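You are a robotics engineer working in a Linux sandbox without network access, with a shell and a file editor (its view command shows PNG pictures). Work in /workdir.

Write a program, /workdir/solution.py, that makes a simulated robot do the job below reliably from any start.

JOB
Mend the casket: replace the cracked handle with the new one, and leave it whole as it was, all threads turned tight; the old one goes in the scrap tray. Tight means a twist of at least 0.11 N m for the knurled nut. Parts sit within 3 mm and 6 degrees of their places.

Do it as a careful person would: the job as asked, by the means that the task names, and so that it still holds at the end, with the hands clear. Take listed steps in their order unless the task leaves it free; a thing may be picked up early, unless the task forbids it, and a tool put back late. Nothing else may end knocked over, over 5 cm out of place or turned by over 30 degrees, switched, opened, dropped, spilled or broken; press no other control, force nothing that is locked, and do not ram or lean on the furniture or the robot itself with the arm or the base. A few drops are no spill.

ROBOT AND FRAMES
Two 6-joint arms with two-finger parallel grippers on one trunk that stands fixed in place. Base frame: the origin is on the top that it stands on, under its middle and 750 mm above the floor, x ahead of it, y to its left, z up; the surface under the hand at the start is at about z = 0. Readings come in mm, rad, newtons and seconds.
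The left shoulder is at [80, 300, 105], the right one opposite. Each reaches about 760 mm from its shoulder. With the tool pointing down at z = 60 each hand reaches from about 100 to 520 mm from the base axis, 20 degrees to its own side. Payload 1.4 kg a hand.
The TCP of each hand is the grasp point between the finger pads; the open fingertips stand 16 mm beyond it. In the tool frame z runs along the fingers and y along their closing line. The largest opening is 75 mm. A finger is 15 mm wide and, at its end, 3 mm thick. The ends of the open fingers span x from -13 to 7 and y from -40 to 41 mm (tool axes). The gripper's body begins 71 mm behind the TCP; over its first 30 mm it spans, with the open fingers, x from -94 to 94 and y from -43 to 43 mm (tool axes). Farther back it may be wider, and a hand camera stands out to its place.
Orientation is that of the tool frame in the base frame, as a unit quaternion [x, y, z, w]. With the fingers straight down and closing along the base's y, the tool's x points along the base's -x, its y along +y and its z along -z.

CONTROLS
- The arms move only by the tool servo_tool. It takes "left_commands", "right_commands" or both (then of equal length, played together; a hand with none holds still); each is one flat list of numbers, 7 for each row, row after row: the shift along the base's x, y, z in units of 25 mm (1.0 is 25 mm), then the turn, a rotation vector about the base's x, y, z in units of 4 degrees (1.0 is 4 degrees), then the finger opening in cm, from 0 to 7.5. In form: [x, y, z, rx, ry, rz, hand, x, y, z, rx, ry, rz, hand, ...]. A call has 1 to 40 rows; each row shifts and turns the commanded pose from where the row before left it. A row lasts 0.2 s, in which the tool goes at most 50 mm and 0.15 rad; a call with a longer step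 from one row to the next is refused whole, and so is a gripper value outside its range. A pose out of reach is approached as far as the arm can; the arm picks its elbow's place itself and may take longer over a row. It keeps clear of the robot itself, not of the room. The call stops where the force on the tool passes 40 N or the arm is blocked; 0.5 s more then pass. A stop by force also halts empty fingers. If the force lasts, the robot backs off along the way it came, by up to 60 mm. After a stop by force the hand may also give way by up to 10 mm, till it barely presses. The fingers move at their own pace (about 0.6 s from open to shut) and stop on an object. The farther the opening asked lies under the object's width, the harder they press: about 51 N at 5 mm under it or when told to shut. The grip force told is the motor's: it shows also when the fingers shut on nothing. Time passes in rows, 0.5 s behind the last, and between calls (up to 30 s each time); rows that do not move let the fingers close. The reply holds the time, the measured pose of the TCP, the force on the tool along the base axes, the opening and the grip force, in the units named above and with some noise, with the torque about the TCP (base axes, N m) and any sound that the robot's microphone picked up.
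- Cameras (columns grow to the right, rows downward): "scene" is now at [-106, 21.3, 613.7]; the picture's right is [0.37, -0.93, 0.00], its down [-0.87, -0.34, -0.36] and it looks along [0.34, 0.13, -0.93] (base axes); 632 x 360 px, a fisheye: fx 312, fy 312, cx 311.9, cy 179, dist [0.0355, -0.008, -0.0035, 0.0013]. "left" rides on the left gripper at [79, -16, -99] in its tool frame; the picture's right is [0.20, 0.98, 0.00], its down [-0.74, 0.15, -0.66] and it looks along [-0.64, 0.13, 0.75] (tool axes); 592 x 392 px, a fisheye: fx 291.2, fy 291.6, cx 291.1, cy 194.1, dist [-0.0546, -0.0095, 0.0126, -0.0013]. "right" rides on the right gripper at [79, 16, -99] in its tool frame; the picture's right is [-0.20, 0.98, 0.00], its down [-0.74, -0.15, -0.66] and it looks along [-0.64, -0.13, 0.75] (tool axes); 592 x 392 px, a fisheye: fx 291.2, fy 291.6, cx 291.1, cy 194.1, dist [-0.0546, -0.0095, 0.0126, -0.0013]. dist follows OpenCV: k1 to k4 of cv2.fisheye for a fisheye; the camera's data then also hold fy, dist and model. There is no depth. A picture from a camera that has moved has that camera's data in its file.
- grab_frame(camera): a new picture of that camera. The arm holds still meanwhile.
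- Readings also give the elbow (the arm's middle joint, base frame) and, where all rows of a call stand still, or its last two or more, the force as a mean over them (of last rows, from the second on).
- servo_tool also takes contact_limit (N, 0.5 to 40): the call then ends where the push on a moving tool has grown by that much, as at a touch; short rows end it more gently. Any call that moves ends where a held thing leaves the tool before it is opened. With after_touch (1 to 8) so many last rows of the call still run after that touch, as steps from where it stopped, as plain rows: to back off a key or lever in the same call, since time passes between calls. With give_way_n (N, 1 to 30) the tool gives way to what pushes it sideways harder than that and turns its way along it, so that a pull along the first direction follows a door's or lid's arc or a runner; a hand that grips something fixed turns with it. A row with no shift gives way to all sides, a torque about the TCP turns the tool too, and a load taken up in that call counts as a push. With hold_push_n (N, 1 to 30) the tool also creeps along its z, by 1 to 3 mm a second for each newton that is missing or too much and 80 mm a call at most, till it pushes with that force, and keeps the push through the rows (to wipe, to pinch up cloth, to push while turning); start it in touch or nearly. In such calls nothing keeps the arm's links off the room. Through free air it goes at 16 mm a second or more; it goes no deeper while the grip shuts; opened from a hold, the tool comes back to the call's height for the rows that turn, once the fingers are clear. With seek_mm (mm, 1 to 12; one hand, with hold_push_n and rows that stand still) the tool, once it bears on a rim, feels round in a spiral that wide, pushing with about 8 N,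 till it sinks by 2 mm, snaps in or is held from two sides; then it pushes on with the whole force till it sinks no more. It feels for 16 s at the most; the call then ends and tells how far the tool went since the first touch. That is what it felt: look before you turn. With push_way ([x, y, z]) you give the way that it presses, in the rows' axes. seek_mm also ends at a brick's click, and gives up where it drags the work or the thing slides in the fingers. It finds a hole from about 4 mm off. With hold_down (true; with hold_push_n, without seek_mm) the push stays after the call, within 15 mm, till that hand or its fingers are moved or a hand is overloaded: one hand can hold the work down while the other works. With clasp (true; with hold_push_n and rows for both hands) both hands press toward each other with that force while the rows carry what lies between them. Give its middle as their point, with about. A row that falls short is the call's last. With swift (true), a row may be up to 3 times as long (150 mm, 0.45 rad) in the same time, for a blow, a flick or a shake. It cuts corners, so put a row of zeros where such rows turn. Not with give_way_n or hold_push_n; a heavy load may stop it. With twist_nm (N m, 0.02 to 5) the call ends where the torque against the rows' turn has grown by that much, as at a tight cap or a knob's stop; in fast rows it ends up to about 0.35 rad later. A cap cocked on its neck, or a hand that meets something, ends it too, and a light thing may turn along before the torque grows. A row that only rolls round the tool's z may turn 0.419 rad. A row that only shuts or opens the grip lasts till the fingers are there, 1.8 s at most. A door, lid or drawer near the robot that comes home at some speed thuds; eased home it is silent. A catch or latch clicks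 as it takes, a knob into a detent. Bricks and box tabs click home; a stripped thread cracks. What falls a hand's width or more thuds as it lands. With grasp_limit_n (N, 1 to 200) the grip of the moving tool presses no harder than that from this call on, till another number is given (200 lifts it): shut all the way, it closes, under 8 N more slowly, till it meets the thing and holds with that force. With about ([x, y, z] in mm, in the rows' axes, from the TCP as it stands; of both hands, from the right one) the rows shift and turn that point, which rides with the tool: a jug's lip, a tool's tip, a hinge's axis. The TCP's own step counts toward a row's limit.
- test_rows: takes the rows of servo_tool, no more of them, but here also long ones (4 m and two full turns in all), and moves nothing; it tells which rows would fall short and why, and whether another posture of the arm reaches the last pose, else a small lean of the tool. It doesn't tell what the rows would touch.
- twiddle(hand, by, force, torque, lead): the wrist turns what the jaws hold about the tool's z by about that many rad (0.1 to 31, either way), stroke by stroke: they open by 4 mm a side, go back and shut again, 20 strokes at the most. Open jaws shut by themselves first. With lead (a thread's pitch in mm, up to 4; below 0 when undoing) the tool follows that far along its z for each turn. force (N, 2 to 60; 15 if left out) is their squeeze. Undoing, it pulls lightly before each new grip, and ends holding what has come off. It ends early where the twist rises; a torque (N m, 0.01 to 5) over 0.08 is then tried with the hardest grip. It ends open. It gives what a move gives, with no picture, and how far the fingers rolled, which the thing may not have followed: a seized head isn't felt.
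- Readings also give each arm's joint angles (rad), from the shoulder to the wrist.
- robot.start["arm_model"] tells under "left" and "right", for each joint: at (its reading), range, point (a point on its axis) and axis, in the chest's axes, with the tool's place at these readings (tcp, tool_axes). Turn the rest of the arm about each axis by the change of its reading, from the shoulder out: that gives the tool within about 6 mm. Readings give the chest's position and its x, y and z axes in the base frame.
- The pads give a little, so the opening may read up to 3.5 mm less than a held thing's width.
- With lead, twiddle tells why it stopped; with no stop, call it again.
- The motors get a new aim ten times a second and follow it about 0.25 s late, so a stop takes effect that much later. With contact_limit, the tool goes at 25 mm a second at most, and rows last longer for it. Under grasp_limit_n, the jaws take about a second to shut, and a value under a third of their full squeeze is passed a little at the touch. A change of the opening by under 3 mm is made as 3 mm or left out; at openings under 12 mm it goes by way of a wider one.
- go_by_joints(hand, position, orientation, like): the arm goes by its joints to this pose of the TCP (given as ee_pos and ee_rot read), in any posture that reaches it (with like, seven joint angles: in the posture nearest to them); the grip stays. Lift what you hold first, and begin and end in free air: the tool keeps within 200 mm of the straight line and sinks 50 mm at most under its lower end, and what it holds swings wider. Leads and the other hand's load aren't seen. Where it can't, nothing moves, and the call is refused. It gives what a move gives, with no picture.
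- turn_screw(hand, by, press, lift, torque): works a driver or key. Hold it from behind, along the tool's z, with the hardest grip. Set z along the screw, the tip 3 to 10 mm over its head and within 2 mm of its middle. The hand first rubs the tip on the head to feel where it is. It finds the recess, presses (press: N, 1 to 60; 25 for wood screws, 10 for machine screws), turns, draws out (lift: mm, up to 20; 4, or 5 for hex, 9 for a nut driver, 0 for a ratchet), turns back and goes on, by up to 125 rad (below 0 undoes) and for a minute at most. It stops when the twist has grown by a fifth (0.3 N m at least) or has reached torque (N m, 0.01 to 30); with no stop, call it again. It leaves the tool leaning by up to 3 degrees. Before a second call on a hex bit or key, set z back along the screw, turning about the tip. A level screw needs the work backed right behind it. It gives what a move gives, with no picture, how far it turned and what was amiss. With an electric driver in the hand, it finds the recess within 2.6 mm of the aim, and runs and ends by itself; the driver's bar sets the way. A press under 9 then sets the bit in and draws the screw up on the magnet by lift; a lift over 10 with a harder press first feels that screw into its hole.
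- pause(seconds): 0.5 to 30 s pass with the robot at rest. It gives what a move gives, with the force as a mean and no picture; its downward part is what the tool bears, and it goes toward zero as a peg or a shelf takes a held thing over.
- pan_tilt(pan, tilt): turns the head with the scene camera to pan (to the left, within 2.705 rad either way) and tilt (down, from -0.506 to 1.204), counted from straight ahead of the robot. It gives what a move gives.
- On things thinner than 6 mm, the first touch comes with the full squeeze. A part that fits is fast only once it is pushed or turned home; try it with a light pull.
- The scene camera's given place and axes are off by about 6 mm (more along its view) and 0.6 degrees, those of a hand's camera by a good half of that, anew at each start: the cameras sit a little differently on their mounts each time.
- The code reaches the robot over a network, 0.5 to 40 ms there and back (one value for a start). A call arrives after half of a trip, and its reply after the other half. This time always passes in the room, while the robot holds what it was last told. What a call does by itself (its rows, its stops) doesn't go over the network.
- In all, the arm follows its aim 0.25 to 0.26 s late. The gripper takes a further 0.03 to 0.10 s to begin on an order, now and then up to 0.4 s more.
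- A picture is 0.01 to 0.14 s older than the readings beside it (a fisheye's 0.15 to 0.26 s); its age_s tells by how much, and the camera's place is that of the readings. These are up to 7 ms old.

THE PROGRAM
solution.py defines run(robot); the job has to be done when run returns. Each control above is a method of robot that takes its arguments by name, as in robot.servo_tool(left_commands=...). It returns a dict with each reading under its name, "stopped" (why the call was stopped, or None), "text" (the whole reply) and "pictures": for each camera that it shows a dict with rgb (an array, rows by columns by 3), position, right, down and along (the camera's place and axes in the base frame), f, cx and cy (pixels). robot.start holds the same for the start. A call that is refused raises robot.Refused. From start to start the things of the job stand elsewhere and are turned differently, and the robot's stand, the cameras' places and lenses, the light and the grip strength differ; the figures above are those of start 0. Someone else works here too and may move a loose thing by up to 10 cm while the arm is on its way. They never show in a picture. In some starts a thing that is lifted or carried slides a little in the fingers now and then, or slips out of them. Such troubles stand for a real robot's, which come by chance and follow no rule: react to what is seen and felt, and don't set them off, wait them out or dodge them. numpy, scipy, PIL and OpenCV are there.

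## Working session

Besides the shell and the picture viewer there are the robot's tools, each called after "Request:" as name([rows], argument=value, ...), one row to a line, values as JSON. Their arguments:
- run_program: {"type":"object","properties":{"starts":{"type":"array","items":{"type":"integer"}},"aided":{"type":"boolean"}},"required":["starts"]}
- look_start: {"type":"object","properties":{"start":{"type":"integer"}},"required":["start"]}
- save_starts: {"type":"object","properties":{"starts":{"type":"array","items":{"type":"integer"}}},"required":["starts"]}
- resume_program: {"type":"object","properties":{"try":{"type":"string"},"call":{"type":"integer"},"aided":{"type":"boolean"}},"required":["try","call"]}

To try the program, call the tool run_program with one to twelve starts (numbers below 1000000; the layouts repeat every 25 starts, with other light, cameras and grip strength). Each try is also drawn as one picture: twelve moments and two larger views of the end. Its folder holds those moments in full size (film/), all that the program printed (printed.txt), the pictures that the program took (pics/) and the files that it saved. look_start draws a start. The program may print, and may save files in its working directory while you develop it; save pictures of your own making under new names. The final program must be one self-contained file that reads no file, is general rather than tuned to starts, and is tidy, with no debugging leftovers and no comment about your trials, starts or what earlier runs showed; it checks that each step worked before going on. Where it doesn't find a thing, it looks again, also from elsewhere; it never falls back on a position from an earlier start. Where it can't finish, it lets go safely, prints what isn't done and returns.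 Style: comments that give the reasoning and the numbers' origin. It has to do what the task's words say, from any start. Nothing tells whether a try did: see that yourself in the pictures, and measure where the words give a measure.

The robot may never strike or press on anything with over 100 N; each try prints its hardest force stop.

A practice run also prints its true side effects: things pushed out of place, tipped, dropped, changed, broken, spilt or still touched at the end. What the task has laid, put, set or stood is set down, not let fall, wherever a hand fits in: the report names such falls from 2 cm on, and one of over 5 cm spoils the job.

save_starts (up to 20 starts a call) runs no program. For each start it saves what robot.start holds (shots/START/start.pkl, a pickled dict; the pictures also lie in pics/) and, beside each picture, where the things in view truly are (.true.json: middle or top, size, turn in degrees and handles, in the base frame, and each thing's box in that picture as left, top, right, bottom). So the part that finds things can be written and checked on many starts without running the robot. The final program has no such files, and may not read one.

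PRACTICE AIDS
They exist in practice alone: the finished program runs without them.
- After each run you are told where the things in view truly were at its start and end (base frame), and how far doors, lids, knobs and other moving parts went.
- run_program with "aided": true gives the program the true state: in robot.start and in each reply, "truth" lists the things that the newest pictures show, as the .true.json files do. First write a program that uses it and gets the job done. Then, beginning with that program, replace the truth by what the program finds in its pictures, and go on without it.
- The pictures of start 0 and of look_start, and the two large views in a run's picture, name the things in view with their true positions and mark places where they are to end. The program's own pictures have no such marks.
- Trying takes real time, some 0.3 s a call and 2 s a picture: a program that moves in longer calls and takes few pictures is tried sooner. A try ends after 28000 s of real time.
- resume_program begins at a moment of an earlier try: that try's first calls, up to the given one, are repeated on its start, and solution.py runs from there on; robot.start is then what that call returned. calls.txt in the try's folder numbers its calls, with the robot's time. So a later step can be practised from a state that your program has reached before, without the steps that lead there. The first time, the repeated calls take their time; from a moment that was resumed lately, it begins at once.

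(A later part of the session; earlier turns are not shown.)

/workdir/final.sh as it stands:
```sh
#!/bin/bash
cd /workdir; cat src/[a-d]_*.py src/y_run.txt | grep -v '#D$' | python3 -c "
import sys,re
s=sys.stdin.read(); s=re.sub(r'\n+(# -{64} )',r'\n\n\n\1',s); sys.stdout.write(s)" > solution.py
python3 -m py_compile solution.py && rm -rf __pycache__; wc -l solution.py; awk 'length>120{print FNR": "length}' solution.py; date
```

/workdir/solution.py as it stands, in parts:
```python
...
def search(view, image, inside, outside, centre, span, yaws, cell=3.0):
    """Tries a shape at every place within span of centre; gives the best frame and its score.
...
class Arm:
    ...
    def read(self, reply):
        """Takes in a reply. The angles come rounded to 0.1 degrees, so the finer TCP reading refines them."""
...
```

Request:
run_program(starts=[207,232,257,222,217,242,201,203,204,205,210,215], aided=true)

```text
start 207: the program ran to its end; ended at 1010 s after 1071 calls; force stops 0; side effects: none; picture: runs/033_start207/film.png
truly, at the start (base frame, mm): green casket middle [332.0, 116.0, 42.0], turned -84.0 degrees; new handle middle [154.0, 261.0, 18.0], turned -100.0 degrees; handle collar middle [325.0, 196.0, 71.0], turned -84.0 degrees; knurled nut middle [325.0, 196.0, 81.0], turned -84.0 degrees; knurled nut middle [342.0, 36.0, 81.0], turned -84.0 degrees; cracked handle middle [333.0, 116.0, 79.0], turned -84.0 degrees; scrap tray top [245.0, 417.0, 4.0], turned -90.0 degrees; red box bag middle [395.0, -330.0, 56.0], turned -90.0 degrees; corner guard middle [352.0, -138.0, 21.0], turned 180.0 degrees; leaflet middle [576.0, 199.0, 133.0], turned -79.0 degrees; corner guard middle [292.0, -138.0, 21.0], turned 180.0 degrees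; leather rosette middle [417.0, -105.0, 27.0], turned -90.0 degrees; scrap tray middle [245.0, 417.0, 13.0], turned -90.0 degrees; peg board middle [357.0, -105.0, 15.0], turned -90.0 degrees; leaflet middle [639.0, -330.0, 133.0], turned -90.0 degrees; corner guard middle [352.0, -72.0, 21.0], turned 90.0 degrees
truly, at the end (base frame, mm): green casket middle [332.0, 116.0, 42.0], turned -84.0 degrees; new handle middle [334.0, 116.0, 79.0], turned -84.0 degrees; handle collar middle [325.0, 195.0, 71.0], turned -85.0 degrees; handle collar middle [341.0, 36.0, 71.0], turned -87.0 degrees; knurled nut middle [326.0, 195.0, 81.0], turned -116.0 degrees; knurled nut middle [342.0, 36.0, 81.0], turned -125.0 degrees; cracked handle middle [245.0, 418.0, 22.0], turned 0.0 degrees; scrap tray top [245.0, 417.0, 4.0], turned -90.0 degrees; scrap tray middle [245.0, 417.0, 13.0], turned -90.0 degrees; red box bag middle [395.0, -330.0, 56.0], turned -90.0 degrees; black spindle nut middle [290.0, 560.0, 8.0], turned -90.0 degrees; beeswax stick middle [370.0, 570.0, 28.0], turned -82.0 degrees; steel collar middle [145.0, 590.0, 5.0], turned -90.0 degrees; corner guard middle [292.0, -138.0, 21.0], turned 180.0 degrees; corner guard middle [352.0, -138.0, 21.0], turned 180.0 degrees; masking frame middle [355.0, -700.0, 16.0], turned 0.0 degrees
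== step 11 done at call 1071
real 739 cpu 37 calls 1072

start 232: the program ran to its end; ended at 1042 s after 1086 calls; force stops 0; side effects: none; picture: runs/033_start232/film.png
truly, at the start (base frame, mm): green casket middle [332.0, 116.0, 42.0], turned -84.0 degrees; new handle middle [154.0, 261.0, 18.0], turned -100.0 degrees; handle collar middle [325.0, 196.0, 71.0], turned -84.0 degrees; knurled nut middle [325.0, 196.0, 81.0], turned -84.0 degrees; knurled nut middle [342.0, 36.0, 81.0], turned -84.0 degrees; cracked handle middle [333.0, 116.0, 79.0], turned -84.0 degrees; scrap tray top [245.0, 417.0, 4.0], turned -90.0 degrees; red box bag middle [395.0, -330.0, 56.0], turned -90.0 degrees; corner guard middle [352.0, -138.0, 21.0], turned 180.0 degrees; leaflet middle [576.0, 199.0, 133.0], turned -79.0 degrees; corner guard middle [292.0, -138.0, 21.0], turned 180.0 degrees; leather rosette middle [417.0, -105.0, 27.0], turned -90.0 degrees; scrap tray middle [245.0, 417.0, 13.0], turned -90.0 degrees; peg board middle [357.0, -105.0, 15.0], turned -90.0 degrees; leaflet middle [639.0, -330.0, 133.0], turned -90.0 degrees; corner guard middle [352.0, -72.0, 21.0], turned 90.0 degrees
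truly, at the end (base frame, mm): green casket middle [333.0, 115.0, 42.0], turned -84.0 degrees; new handle middle [334.0, 115.0, 79.0], turned -84.0 degrees; handle collar middle [325.0, 195.0, 71.0], turned -82.0 degrees; handle collar middle [342.0, 36.0, 71.0], turned -85.0 degrees; knurled nut middle [326.0, 195.0, 81.0], turned -122.0 degrees; knurled nut middle [343.0, 36.0, 81.0], turned -121.0 degrees; cracked handle middle [243.0, 417.0, 22.0], turned 1.0 degrees; scrap tray top [245.0, 417.0, 4.0], turned -90.0 degrees; scrap tray middle [245.0, 417.0, 13.0], turned -90.0 degrees; red box bag middle [395.0, -330.0, 56.0], turned -90.0 degrees; black spindle nut middle [290.0, 560.0, 8.0], turned -90.0 degrees; beeswax stick middle [370.0, 570.0, 28.0], turned -82.0 degrees; steel collar middle [145.0, 590.0, 5.0], turned -90.0 degrees; orange guide nut middle [390.0, 645.0, 8.0], turned -90.0 degrees; corner guard middle [292.0, -138.0, 21.0], turned 180.0 degrees; corner guard middle [352.0, -138.0, 21.0], turned 180.0 degrees
== step 11 done at call 1086
real 731 cpu 39 calls 1087

start 257: the program ran to its end; ended at 975 s after 1053 calls; force stops 0; side effects: none; picture: runs/033_start257/film.png
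truly, at the start (base frame, mm): green casket middle [332.0, 116.0, 42.0], turned -84.0 degrees; new handle middle [154.0, 261.0, 18.0], turned -100.0 degrees; handle collar middle [325.0, 196.0, 71.0], turned -84.0 degrees; handle collar middle [342.0, 36.0, 71.0], turned -84.0 degrees; knurled nut middle [325.0, 196.0, 81.0], turned -84.0 degrees; knurled nut middle [342.0, 36.0, 81.0], turned -84.0 degrees; cracked handle middle [333.0, 116.0, 79.0], turned -84.0 degrees; scrap tray top [245.0, 417.0, 4.0], turned -90.0 degrees; red box bag middle [395.0, -330.0, 56.0], turned -90.0 degrees; corner guard middle [352.0, -138.0, 21.0], turned 180.0 degrees; leaflet middle [576.0, 199.0, 133.0], turned -79.0 degrees; corner guard middle [292.0, -138.0, 21.0], turned 180.0 degrees; leather rosette middle [417.0, -105.0, 27.0], turned -90.0 degrees; scrap tray middle [245.0, 417.0, 13.0], turned -90.0 degrees; peg board middle [357.0, -105.0, 15.0], turned -90.0 degrees; leaflet middle [639.0, -330.0, 133.0], turned -90.0 degrees
truly, at the end (base frame, mm): green casket middle [332.0, 116.0, 42.0], turned -84.0 degrees; new handle middle [332.0, 116.0, 79.0], turned -84.0 degrees; handle collar middle [324.0, 196.0, 71.0], turned -83.0 degrees; handle collar middle [341.0, 37.0, 71.0], turned -85.0 degrees; knurled nut middle [324.0, 196.0, 81.0], turned -122.0 degrees; knurled nut middle [342.0, 37.0, 81.0], turned -124.0 degrees; cracked handle middle [242.0, 417.0, 22.0], turned 1.0 degrees; scrap tray top [245.0, 417.0, 4.0], turned -90.0 degrees; scrap tray middle [245.0, 417.0, 13.0], turned -90.0 degrees; red box bag middle [395.0, -330.0, 56.0], turned -90.0 degrees; black spindle nut middle [290.0, 560.0, 8.0], turned -90.0 degrees; beeswax stick middle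 [370.0, 570.0, 28.0], turned -82.0 degrees; steel collar middle [145.0, 590.0, 5.0], turned -90.0 degrees; corner guard middle [292.0, -138.0, 21.0], turned 180.0 degrees; corner guard middle [352.0, -138.0, 21.0], turned 180.0 degrees; masking frame middle [355.0, -700.0, 16.0], turned 0.0 degrees
== step 11 done at call 1053
real 742 cpu 39 calls 1054

start 222: the program ran to its end; ended at 962 s after 666 calls; force stops 0; side effects: none; picture: runs/033_start222/film.png
truly, at the start (base frame, mm): green casket middle [323.0, 122.0, 42.0], turned -97.0 degrees; new handle middle [258.0, -90.0, 18.0], turned 2.0 degrees; handle collar middle [334.0, 201.0, 71.0], turned -97.0 degrees; knurled nut middle [334.0, 201.0, 81.0], turned -97.0 degrees; knurled nut middle [315.0, 42.0, 81.0], turned -97.0 degrees; cracked handle middle [324.0, 122.0, 79.0], turned -97.0 degrees; scrap tray top [245.0, 317.0, 4.0], turned -90.0 degrees; corner guard middle [352.0, -238.0, 21.0], turned 180.0 degrees; leather rosette middle [417.0, -205.0, 27.0], turned -90.0 degrees; peg board middle [357.0, -205.0, 15.0], turned -90.0 degrees; red box bag middle [395.0, -430.0, 56.0], turned -90.0 degrees; corner guard middle [292.0, -238.0, 21.0], turned 180.0 degrees; corner guard middle [352.0, -172.0, 21.0], turned 90.0 degrees; scrap tray middle [245.0, 317.0, 13.0], turned -90.0 degrees; corner guard middle [292.0, -172.0, 21.0], turned 90.0 degrees; beeswax stick middle [370.0, 470.0, 28.0], turned -82.0 degrees
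truly, at the end (base frame, mm): green casket middle [323.0, 120.0, 42.0], turned -98.0 degrees; new handle middle [324.0, 119.0, 79.0], turned -98.0 degrees; handle collar middle [335.0, 200.0, 71.0], turned -97.0 degrees; handle collar middle [313.0, 42.0, 71.0], turned -100.0 degrees; knurled nut middle [335.0, 199.0, 81.0], turned -132.0 degrees; knurled nut middle [314.0, 41.0, 81.0], turned -137.0 degrees; cracked handle middle [242.0, 318.0, 22.0], turned -179.0 degrees; scrap tray top [245.0, 317.0, 4.0], turned -90.0 degrees; red box bag middle [395.0, -430.0, 56.0], turned -90.0 degrees; black spindle nut middle [290.0, 460.0, 8.0], turned -90.0 degrees; beeswax stick middle [370.0, 470.0, 28.0], turned -82.0 degrees; scrap tray middle [245.0, 317.0, 13.0], turned -90.0 degrees; felt buff middle [310.0, 540.0, 9.0], turned -90.0 degrees; corner guard middle [292.0, -238.0, 21.0], turned 180.0 degrees; corner guard middle [352.0, -238.0, 21.0], turned 180.0 degrees; orange guide nut middle [390.0, 545.0, 8.0], turned -90.0 degrees
== step 11 done at call 666
real 656 cpu 25 calls 667

start 217: the program ran to its end; ended at 906 s after 621 calls; force stops 0; side effects: none; picture: runs/033_start217/film.png
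truly, at the start (base frame, mm): green casket middle [226.0, 90.0, 42.0], turned -73.0 degrees; new handle middle [363.0, 16.0, 18.0], turned -99.0 degrees; knurled nut middle [203.0, 166.0, 81.0], turned -73.0 degrees; knurled nut middle [251.0, 14.0, 81.0], turned -73.0 degrees; cracked handle middle [227.0, 90.0, 79.0], turned -73.0 degrees; scrap tray top [245.0, 317.0, 4.0], turned -90.0 degrees; corner guard middle [352.0, -238.0, 21.0], turned 180.0 degrees; leather rosette middle [417.0, -205.0, 27.0], turned -90.0 degrees; peg board middle [357.0, -205.0, 15.0], turned -90.0 degrees; red box bag middle [395.0, -430.0, 56.0], turned -90.0 degrees; corner guard middle [292.0, -238.0, 21.0], turned 180.0 degrees; corner guard middle [352.0, -172.0, 21.0], turned 90.0 degrees; scrap tray middle [245.0, 317.0, 13.0], turned -90.0 degrees; corner guard middle [292.0, -172.0, 21.0], turned 90.0 degrees; beeswax stick middle [370.0, 470.0, 28.0], turned -82.0 degrees; black spindle nut middle [290.0, 460.0, 8.0], turned -90.0 degrees
truly, at the end (base frame, mm): green casket middle [227.0, 92.0, 42.0], turned -72.0 degrees; new handle middle [229.0, 93.0, 79.0], turned -72.0 degrees; handle collar middle [252.0, 16.0, 71.0], turned -72.0 degrees; knurled nut middle [204.0, 168.0, 81.0], turned -112.0 degrees; knurled nut middle [253.0, 16.0, 81.0], turned -117.0 degrees; cracked handle middle [244.0, 317.0, 22.0], turned 1.0 degrees; scrap tray top [245.0, 317.0, 4.0], turned -90.0 degrees; red box bag middle [395.0, -430.0, 56.0], turned -90.0 degrees; black spindle nut middle [290.0, 460.0, 8.0], turned -90.0 degrees; beeswax stick middle [370.0, 470.0, 28.0], turned -82.0 degrees; scrap tray middle [245.0, 317.0, 13.0], turned -90.0 degrees; felt buff middle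 [310.0, 540.0, 9.0], turned -90.0 degrees; corner guard middle [292.0, -238.0, 21.0], turned 180.0 degrees; orange guide nut middle [390.0, 545.0, 8.0], turned -90.0 degrees; corner guard middle [352.0, -238.0, 21.0], turned 180.0 degrees; steel collar middle [135.0, 560.0, 5.0], turned -90.0 degrees
== step 11 done at call 621
real 623 cpu 24 calls 622

start 242: the program ran to its end; ended at 898 s after 621 calls; force stops 0; side effects: none; picture: runs/033_start242/film.png
truly, at the start (base frame, mm): green casket middle [226.0, 90.0, 42.0], turned -73.0 degrees; new handle middle [363.0, 16.0, 18.0], turned -99.0 degrees; knurled nut middle [203.0, 166.0, 81.0], turned -73.0 degrees; knurled nut middle [251.0, 14.0, 81.0], turned -73.0 degrees; cracked handle middle [227.0, 90.0, 79.0], turned -73.0 degrees; scrap tray top [245.0, 317.0, 4.0], turned -90.0 degrees; corner guard middle [352.0, -238.0, 21.0], turned 180.0 degrees; leather rosette middle [417.0, -205.0, 27.0], turned -90.0 degrees; peg board middle [357.0, -205.0, 15.0], turned -90.0 degrees; red box bag middle [395.0, -430.0, 56.0], turned -90.0 degrees; corner guard middle [292.0, -238.0, 21.0], turned 180.0 degrees; corner guard middle [352.0, -172.0, 21.0], turned 90.0 degrees; scrap tray middle [245.0, 317.0, 13.0], turned -90.0 degrees; corner guard middle [292.0, -172.0, 21.0], turned 90.0 degrees; beeswax stick middle [370.0, 470.0, 28.0], turned -82.0 degrees; black spindle nut middle [290.0, 460.0, 8.0], turned -90.0 degrees
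truly, at the end (base frame, mm): green casket middle [225.0, 90.0, 42.0], turned -73.0 degrees; new handle middle [226.0, 91.0, 79.0], turned -72.0 degrees; handle collar middle [250.0, 15.0, 71.0], turned -73.0 degrees; knurled nut middle [202.0, 167.0, 81.0], turned -119.0 degrees; knurled nut middle [250.0, 14.0, 81.0], turned -123.0 degrees; cracked handle middle [242.0, 318.0, 22.0], turned 1.0 degrees; scrap tray top [245.0, 317.0, 4.0], turned -90.0 degrees; red box bag middle [395.0, -430.0, 56.0], turned -90.0 degrees; black spindle nut middle [290.0, 460.0, 8.0], turned -90.0 degrees; beeswax stick middle [370.0, 470.0, 28.0], turned -82.0 degrees; scrap tray middle [245.0, 317.0, 13.0], turned -90.0 degrees; felt buff middle [310.0, 540.0, 9.0], turned -90.0 degrees; corner guard middle [292.0, -238.0, 21.0], turned 180.0 degrees; orange guide nut middle [390.0, 545.0, 8.0], turned -90.0 degrees; corner guard middle [352.0, -238.0, 21.0], turned 180.0 degrees; peg board middle [357.0, -205.0, 15.0], turned -90.0 degrees
== step 11 done at call 621
real 618 cpu 23 calls 622

start 201: the program ran to its end; ended at 1023 s after 717 calls; force stops 0; side effects: none; picture: runs/033_start201/film.png
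truly, at the start (base frame, mm): green casket middle [379.0, 109.0, 42.0], turned -70.0 degrees; new handle middle [386.0, -76.0, 18.0], turned -173.0 degrees; handle collar middle [352.0, 184.0, 71.0], turned -70.0 degrees; handle collar middle [408.0, 34.0, 71.0], turned -70.0 degrees; knurled nut middle [352.0, 184.0, 81.0], turned -70.0 degrees; knurled nut middle [408.0, 34.0, 81.0], turned -70.0 degrees; cracked handle middle [380.0, 109.0, 79.0], turned -70.0 degrees; scrap tray top [245.0, 317.0, 4.0], turned -90.0 degrees; corner guard middle [352.0, -238.0, 21.0], turned 180.0 degrees; leather rosette middle [417.0, -205.0, 27.0], turned -90.0 degrees; peg board middle [357.0, -205.0, 15.0], turned -90.0 degrees; corner guard middle [292.0, -238.0, 21.0], turned 180.0 degrees; red box bag middle [395.0, -430.0, 56.0], turned -90.0 degrees; corner guard middle [352.0, -172.0, 21.0], turned 90.0 degrees; scrap tray middle [245.0, 317.0, 13.0], turned -90.0 degrees; corner guard middle [292.0, -172.0, 21.0], turned 90.0 degrees
truly, at the end (base frame, mm): green casket middle [375.0, 113.0, 42.0], turned -72.0 degrees; new handle middle [376.0, 113.0, 79.0], turned 108.0 degrees; handle collar middle [401.0, 38.0, 71.0], turned -69.0 degrees; knurled nut middle [351.0, 189.0, 81.0], turned -110.0 degrees; knurled nut middle [402.0, 37.0, 81.0], turned -104.0 degrees; cracked handle middle [242.0, 316.0, 22.0], turned 0.0 degrees; scrap tray top [246.0, 317.0, 4.0], turned -90.0 degrees; red box bag middle [395.0, -430.0, 56.0], turned -90.0 degrees; black spindle nut middle [290.0, 460.0, 8.0], turned -90.0 degrees; beeswax stick middle [370.0, 470.0, 28.0], turned -82.0 degrees; brass spacer middle [215.0, 465.0, 6.0], turned -90.0 degrees; scrap tray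 middle [246.0, 317.0, 13.0], turned -90.0 degrees; felt buff middle [310.0, 540.0, 9.0], turned -90.0 degrees; corner guard middle [292.0, -238.0, 21.0], turned 180.0 degrees; corner guard middle [352.0, -238.0, 21.0], turned 180.0 degrees; orange guide nut middle [390.0, 545.0, 8.0], turned -90.0 degrees
== step 11 done at call 717
real 699 cpu 26 calls 718

start 203: the program ran to its end; ended at 867 s after 602 calls; force stops 0; side effects: none; picture: runs/033_start203/film.png
truly, at the start (base frame, mm): green casket middle [164.0, 38.0, 42.0], turned -115.0 degrees; new handle middle [381.0, 48.0, 18.0], turned 144.0 degrees; knurled nut middle [199.0, 110.0, 81.0], turned -115.0 degrees; knurled nut middle [132.0, -35.0, 81.0], turned -115.0 degrees; cracked handle middle [166.0, 37.0, 79.0], turned -115.0 degrees; scrap tray top [245.0, 267.0, 4.0], turned -90.0 degrees; leather rosette middle [417.0, -255.0, 27.0], turned -90.0 degrees; corner guard middle [352.0, -288.0, 21.0], turned 180.0 degrees; peg board middle [357.0, -255.0, 15.0], turned -90.0 degrees; corner guard middle [352.0, -222.0, 21.0], turned 90.0 degrees; corner guard middle [292.0, -288.0, 21.0], turned 180.0 degrees; beeswax stick middle [370.0, 420.0, 28.0], turned -82.0 degrees; corner guard middle [292.0, -222.0, 21.0], turned 90.0 degrees; scrap tray middle [245.0, 267.0, 13.0], turned -90.0 degrees; black spindle nut middle [290.0, 410.0, 8.0], turned -90.0 degrees; red box bag middle [395.0, -480.0, 56.0], turned -90.0 degrees
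truly, at the end (base frame, mm): green casket middle [166.0, 36.0, 42.0], turned -114.0 degrees; new handle middle [166.0, 35.0, 79.0], turned 65.0 degrees; handle collar middle [199.0, 109.0, 71.0], turned -114.0 degrees; handle collar middle [133.0, -37.0, 71.0], turned -117.0 degrees; knurled nut middle [200.0, 108.0, 81.0], turned -140.0 degrees; knurled nut middle [134.0, -37.0, 81.0], turned -141.0 degrees; cracked handle middle [240.0, 269.0, 22.0], turned 1.0 degrees; scrap tray top [245.0, 267.0, 4.0], turned -90.0 degrees; beeswax stick middle [370.0, 420.0, 28.0], turned -82.0 degrees; black spindle nut middle [290.0, 410.0, 8.0], turned -90.0 degrees; red box bag middle [395.0, -480.0, 56.0], turned -90.0 degrees; felt buff middle [310.0, 490.0, 9.0], turned -90.0 degrees; brass spacer middle [215.0, 415.0, 6.0], turned -90.0 degrees; corner guard middle [292.0, -288.0, 21.0], turned 180.0 degrees; corner guard middle [352.0, -288.0, 21.0], turned 180.0 degrees; orange guide nut middle [390.0, 495.0, 8.0], turned -90.0 degrees
== step 11 done at call 602
real 598 cpu 23 calls 603

start 204: the program ran to its end; ended at 936 s after 660 calls; force stops 0; side effects: none; picture: runs/033_start204/film.png
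truly, at the start (base frame, mm): green casket middle [328.0, 132.0, 42.0], turned -65.0 degrees; new handle middle [299.0, -71.0, 18.0], turned 13.0 degrees; handle collar middle [296.0, 205.0, 71.0], turned -65.0 degrees; handle collar middle [363.0, 60.0, 71.0], turned -65.0 degrees; knurled nut middle [296.0, 205.0, 81.0], turned -65.0 degrees; knurled nut middle [363.0, 60.0, 81.0], turned -65.0 degrees; cracked handle middle [329.0, 132.0, 79.0], turned -65.0 degrees; scrap tray top [245.0, 317.0, 4.0], turned -90.0 degrees; corner guard middle [352.0, -238.0, 21.0], turned 180.0 degrees; leather rosette middle [417.0, -205.0, 27.0], turned -90.0 degrees; peg board middle [357.0, -205.0, 15.0], turned -90.0 degrees; corner guard middle [292.0, -238.0, 21.0], turned 180.0 degrees; red box bag middle [395.0, -430.0, 56.0], turned -90.0 degrees; corner guard middle [352.0, -172.0, 21.0], turned 90.0 degrees; scrap tray middle [245.0, 317.0, 13.0], turned -90.0 degrees; corner guard middle [292.0, -172.0, 21.0], turned 90.0 degrees
truly, at the end (base frame, mm): green casket middle [324.0, 134.0, 42.0], turned -65.0 degrees; new handle middle [326.0, 134.0, 79.0], turned -65.0 degrees; handle collar middle [358.0, 62.0, 71.0], turned -65.0 degrees; knurled nut middle [292.0, 207.0, 81.0], turned -125.0 degrees; knurled nut middle [359.0, 62.0, 81.0], turned -103.0 degrees; cracked handle middle [242.0, 318.0, 22.0], turned 1.0 degrees; scrap tray top [245.0, 317.0, 4.0], turned -90.0 degrees; red box bag middle [395.0, -430.0, 56.0], turned -90.0 degrees; black spindle nut middle [290.0, 460.0, 8.0], turned -90.0 degrees; beeswax stick middle [370.0, 470.0, 28.0], turned -82.0 degrees; scrap tray middle [245.0, 317.0, 13.0], turned -90.0 degrees; felt buff middle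 [310.0, 540.0, 9.0], turned -90.0 degrees; corner guard middle [292.0, -238.0, 21.0], turned 180.0 degrees; orange guide nut middle [390.0, 545.0, 8.0], turned -90.0 degrees; corner guard middle [352.0, -238.0, 21.0], turned 180.0 degrees; steel collar middle [135.0, 560.0, 5.0], turned -90.0 degrees
== step 11 done at call 660
real 631 cpu 24 calls 661

start 205: the program ran to its end; ended at 1050 s after 703 calls; force stops 0; side effects: none; picture: runs/033_start205/film.png
truly, at the start (base frame, mm): green casket middle [275.0, 139.0, 42.0], turned -97.0 degrees; new handle middle [318.0, -73.0, 18.0], turned 20.0 degrees; handle collar middle [287.0, 218.0, 71.0], turned -97.0 degrees; knurled nut middle [287.0, 218.0, 81.0], turned -97.0 degrees; knurled nut middle [266.0, 59.0, 81.0], turned -97.0 degrees; cracked handle middle [276.0, 139.0, 79.0], turned -97.0 degrees; scrap tray top [245.0, 317.0, 4.0], turned -90.0 degrees; corner guard middle [352.0, -238.0, 21.0], turned 180.0 degrees; leather rosette middle [417.0, -205.0, 27.0], turned -90.0 degrees; peg board middle [357.0, -205.0, 15.0], turned -90.0 degrees; red box bag middle [395.0, -430.0, 56.0], turned -90.0 degrees; corner guard middle [292.0, -238.0, 21.0], turned 180.0 degrees; corner guard middle [352.0, -172.0, 21.0], turned 90.0 degrees; scrap tray middle [245.0, 317.0, 13.0], turned -90.0 degrees; corner guard middle [292.0, -172.0, 21.0], turned 90.0 degrees; beeswax stick middle [370.0, 470.0, 28.0], turned -82.0 degrees
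truly, at the end (base frame, mm): green casket middle [275.0, 138.0, 42.0], turned -97.0 degrees; new handle middle [276.0, 137.0, 79.0], turned 84.0 degrees; handle collar middle [285.0, 217.0, 71.0], turned -98.0 degrees; handle collar middle [267.0, 58.0, 71.0], turned -95.0 degrees; knurled nut middle [285.0, 217.0, 81.0], turned -140.0 degrees; knurled nut middle [267.0, 58.0, 81.0], turned -140.0 degrees; cracked handle middle [242.0, 317.0, 22.0], turned 0.0 degrees; scrap tray top [245.0, 317.0, 4.0], turned -90.0 degrees; red box bag middle [395.0, -430.0, 56.0], turned -90.0 degrees; black spindle nut middle [290.0, 460.0, 8.0], turned -90.0 degrees; beeswax stick middle [370.0, 470.0, 28.0], turned -82.0 degrees; scrap tray middle [245.0, 317.0, 13.0], turned -90.0 degrees; felt buff middle [310.0, 540.0, 9.0], turned -90.0 degrees; corner guard middle [292.0, -238.0, 21.0], turned 180.0 degrees; orange guide nut middle [390.0, 545.0, 8.0], turned -90.0 degrees; corner guard middle [352.0, -238.0, 21.0], turned 180.0 degrees
== step 11 done at call 703
real 693 cpu 26 calls 704

start 210: the program ran to its end; ended at 923 s after 627 calls; force stops 0; side effects: none; picture: runs/033_start210/film.png
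truly, at the start (base frame, mm): green casket middle [281.0, 152.0, 42.0], turned -94.0 degrees; new handle middle [421.0, 140.0, 18.0], turned 91.0 degrees; handle collar middle [288.0, 232.0, 71.0], turned -94.0 degrees; knurled nut middle [288.0, 232.0, 81.0], turned -94.0 degrees; knurled nut middle [277.0, 73.0, 81.0], turned -94.0 degrees; cracked handle middle [283.0, 152.0, 79.0], turned -94.0 degrees; scrap tray top [245.0, 367.0, 4.0], turned -90.0 degrees; red box bag middle [395.0, -380.0, 56.0], turned -90.0 degrees; corner guard middle [352.0, -188.0, 21.0], turned 180.0 degrees; leather rosette middle [417.0, -155.0, 27.0], turned -90.0 degrees; corner guard middle [292.0, -188.0, 21.0], turned 180.0 degrees; peg board middle [357.0, -155.0, 15.0], turned -90.0 degrees; leaflet middle [563.0, 189.0, 133.0], turned -92.0 degrees; scrap tray middle [245.0, 367.0, 13.0], turned -90.0 degrees; corner guard middle [352.0, -122.0, 21.0], turned 90.0 degrees; corner guard middle [292.0, -122.0, 21.0], turned 90.0 degrees
truly, at the end (base frame, mm): green casket middle [282.0, 152.0, 42.0], turned -93.0 degrees; new handle middle [284.0, 152.0, 79.0], turned 87.0 degrees; handle collar middle [288.0, 232.0, 71.0], turned -92.0 degrees; handle collar middle [279.0, 72.0, 71.0], turned -91.0 degrees; knurled nut middle [288.0, 231.0, 81.0], turned -139.0 degrees; knurled nut middle [279.0, 72.0, 81.0], turned -148.0 degrees; cracked handle middle [240.0, 367.0, 22.0], turned 1.0 degrees; scrap tray top [245.0, 367.0, 4.0], turned -90.0 degrees; red box bag middle [395.0, -380.0, 56.0], turned -90.0 degrees; scrap tray middle [245.0, 367.0, 13.0], turned -90.0 degrees; black spindle nut middle [290.0, 510.0, 8.0], turned -90.0 degrees; beeswax stick middle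 [370.0, 520.0, 28.0], turned -82.0 degrees; felt buff middle [310.0, 590.0, 9.0], turned -90.0 degrees; corner guard middle [292.0, -188.0, 21.0], turned 180.0 degrees; corner guard middle [352.0, -188.0, 21.0], turned 180.0 degrees; steel collar middle [135.0, 610.0, 5.0], turned -90.0 degrees
== step 11 done at call 627
real 652 cpu 24 calls 628

start 215: the program ran to its end; ended at 1177 s after 814 calls; force stops 0; side effects: none; picture: runs/033_start215/film.png
truly, at the start (base frame, mm): green casket middle [375.0, 125.0, 42.0], turned -117.0 degrees; new handle middle [243.0, -45.0, 18.0], turned 7.0 degrees; handle collar middle [412.0, 196.0, 71.0], turned -117.0 degrees; handle collar middle [340.0, 53.0, 71.0], turned -117.0 degrees; knurled nut middle [412.0, 196.0, 81.0], turned -117.0 degrees; knurled nut middle [340.0, 53.0, 81.0], turned -117.0 degrees; cracked handle middle [376.0, 125.0, 79.0], turned -117.0 degrees; scrap tray top [245.0, 317.0, 4.0], turned -90.0 degrees; corner guard middle [352.0, -238.0, 21.0], turned 180.0 degrees; leather rosette middle [417.0, -205.0, 27.0], turned -90.0 degrees; red box bag middle [395.0, -430.0, 56.0], turned -90.0 degrees; peg board middle [357.0, -205.0, 15.0], turned -90.0 degrees; corner guard middle [292.0, -238.0, 21.0], turned 180.0 degrees; corner guard middle [352.0, -172.0, 21.0], turned 90.0 degrees; scrap tray middle [245.0, 317.0, 13.0], turned -90.0 degrees; corner guard middle [292.0, -172.0, 21.0], turned 90.0 degrees
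truly, at the end (base frame, mm): green casket middle [374.0, 124.0, 42.0], turned -118.0 degrees; new handle middle [376.0, 123.0, 79.0], turned 62.0 degrees; handle collar middle [413.0, 194.0, 71.0], turned -118.0 degrees; handle collar middle [338.0, 53.0, 71.0], turned -120.0 degrees; knurled nut middle [414.0, 193.0, 81.0], turned -167.0 degrees; knurled nut middle [338.0, 53.0, 81.0], turned -163.0 degrees; cracked handle middle [244.0, 316.0, 22.0], turned 180.0 degrees; scrap tray top [245.0, 317.0, 4.0], turned -90.0 degrees; red box bag middle [395.0, -430.0, 56.0], turned -90.0 degrees; black spindle nut middle [290.0, 460.0, 8.0], turned -90.0 degrees; beeswax stick middle [370.0, 470.0, 28.0], turned -82.0 degrees; scrap tray middle [245.0, 317.0, 13.0], turned -90.0 degrees; felt buff middle [310.0, 540.0, 9.0], turned -90.0 degrees; corner guard middle [292.0, -238.0, 21.0], turned 180.0 degrees; corner guard middle [352.0, -238.0, 21.0], turned 180.0 degrees; orange guide nut middle [390.0, 545.0, 8.0], turned -90.0 degrees
== step 11 done at call 814
real 786 cpu 31 calls 815
```

```bash
cd /workdir; mkdir -p old/v8; cp src/* old/v8/; ./final.sh; cat > lint.py <<'E'
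import ast,builtins,symtable,re
src=open('solution.py').read(); t=ast.parse(src)
top=symtable.symtable(src,'s','exec'); defined={s.get_name() for s in top.get_symbols() if s.is_assigned() or s.is_imported() or s.is_namespace()}
used=set()
def walk(tb):
    for s in tb.get_symbols():
        if s.is_global() and s.is_referenced():
            used.add(s.get_name())
            if s.get_name() not in defined and not hasattr(builtins,s.get_name()): print('undefined',s.get_name(),tb.get_name())
        if tb.get_type()=='function' and s.is_local() and not s.is_referenced() and not s.get_name().startswith(('_','.')) and s.get_name()!='self' and not any(s.get_name() in [x.get_name() for x in c.get_symbols() if x.is_free()] for c in tb.get_children()): print('unused local',s.get_name(),tb.get_name())
    for c in tb.get_children(): walk(c)
walk(top); print('unused globals',defined-used)
attrs={n.attr for n in ast.walk(t) if isinstance(n,ast.Attribute) and isinstance(n.ctx,ast.Load)}
for c in t.body:
    if isinstance(c,ast.ClassDef):
        for f in c.body:
            if isinstance(f,ast.FunctionDef) and f.name not in attrs and not f.name.startswith('__'): print('unused method',c.name,f.name)
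print('unread attrs',{n.attr for n in ast.walk(t) if isinstance(n,ast.Attribute) and isinstance(n.ctx,ast.Store)}-attrs)
for i,l in enumerate(src.split('\n'),1):
    if re.search(r'truth|trial|debug|pickle|open\(|#D|TODO|layout|\bruns?\b.*show',l): print(i,l)
E
python3 lint.py
```

```text
1803 solution.py
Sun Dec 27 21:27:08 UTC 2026
unused local x bow
unused local view search
unused local image search
unused local q clear
unused local big nudge
unused local cloud fingers
unused local line spot
unused local brass find_discs
unused local kind genexpr
unused local span survey
unused local view survey
unused local others sightings
unused local lean grasp_yaws
unused local tilt grasp_yaws
unused local offset grasp_yaws
unused local side beside
unused globals {'run'}
unread attrs {'force'}
```

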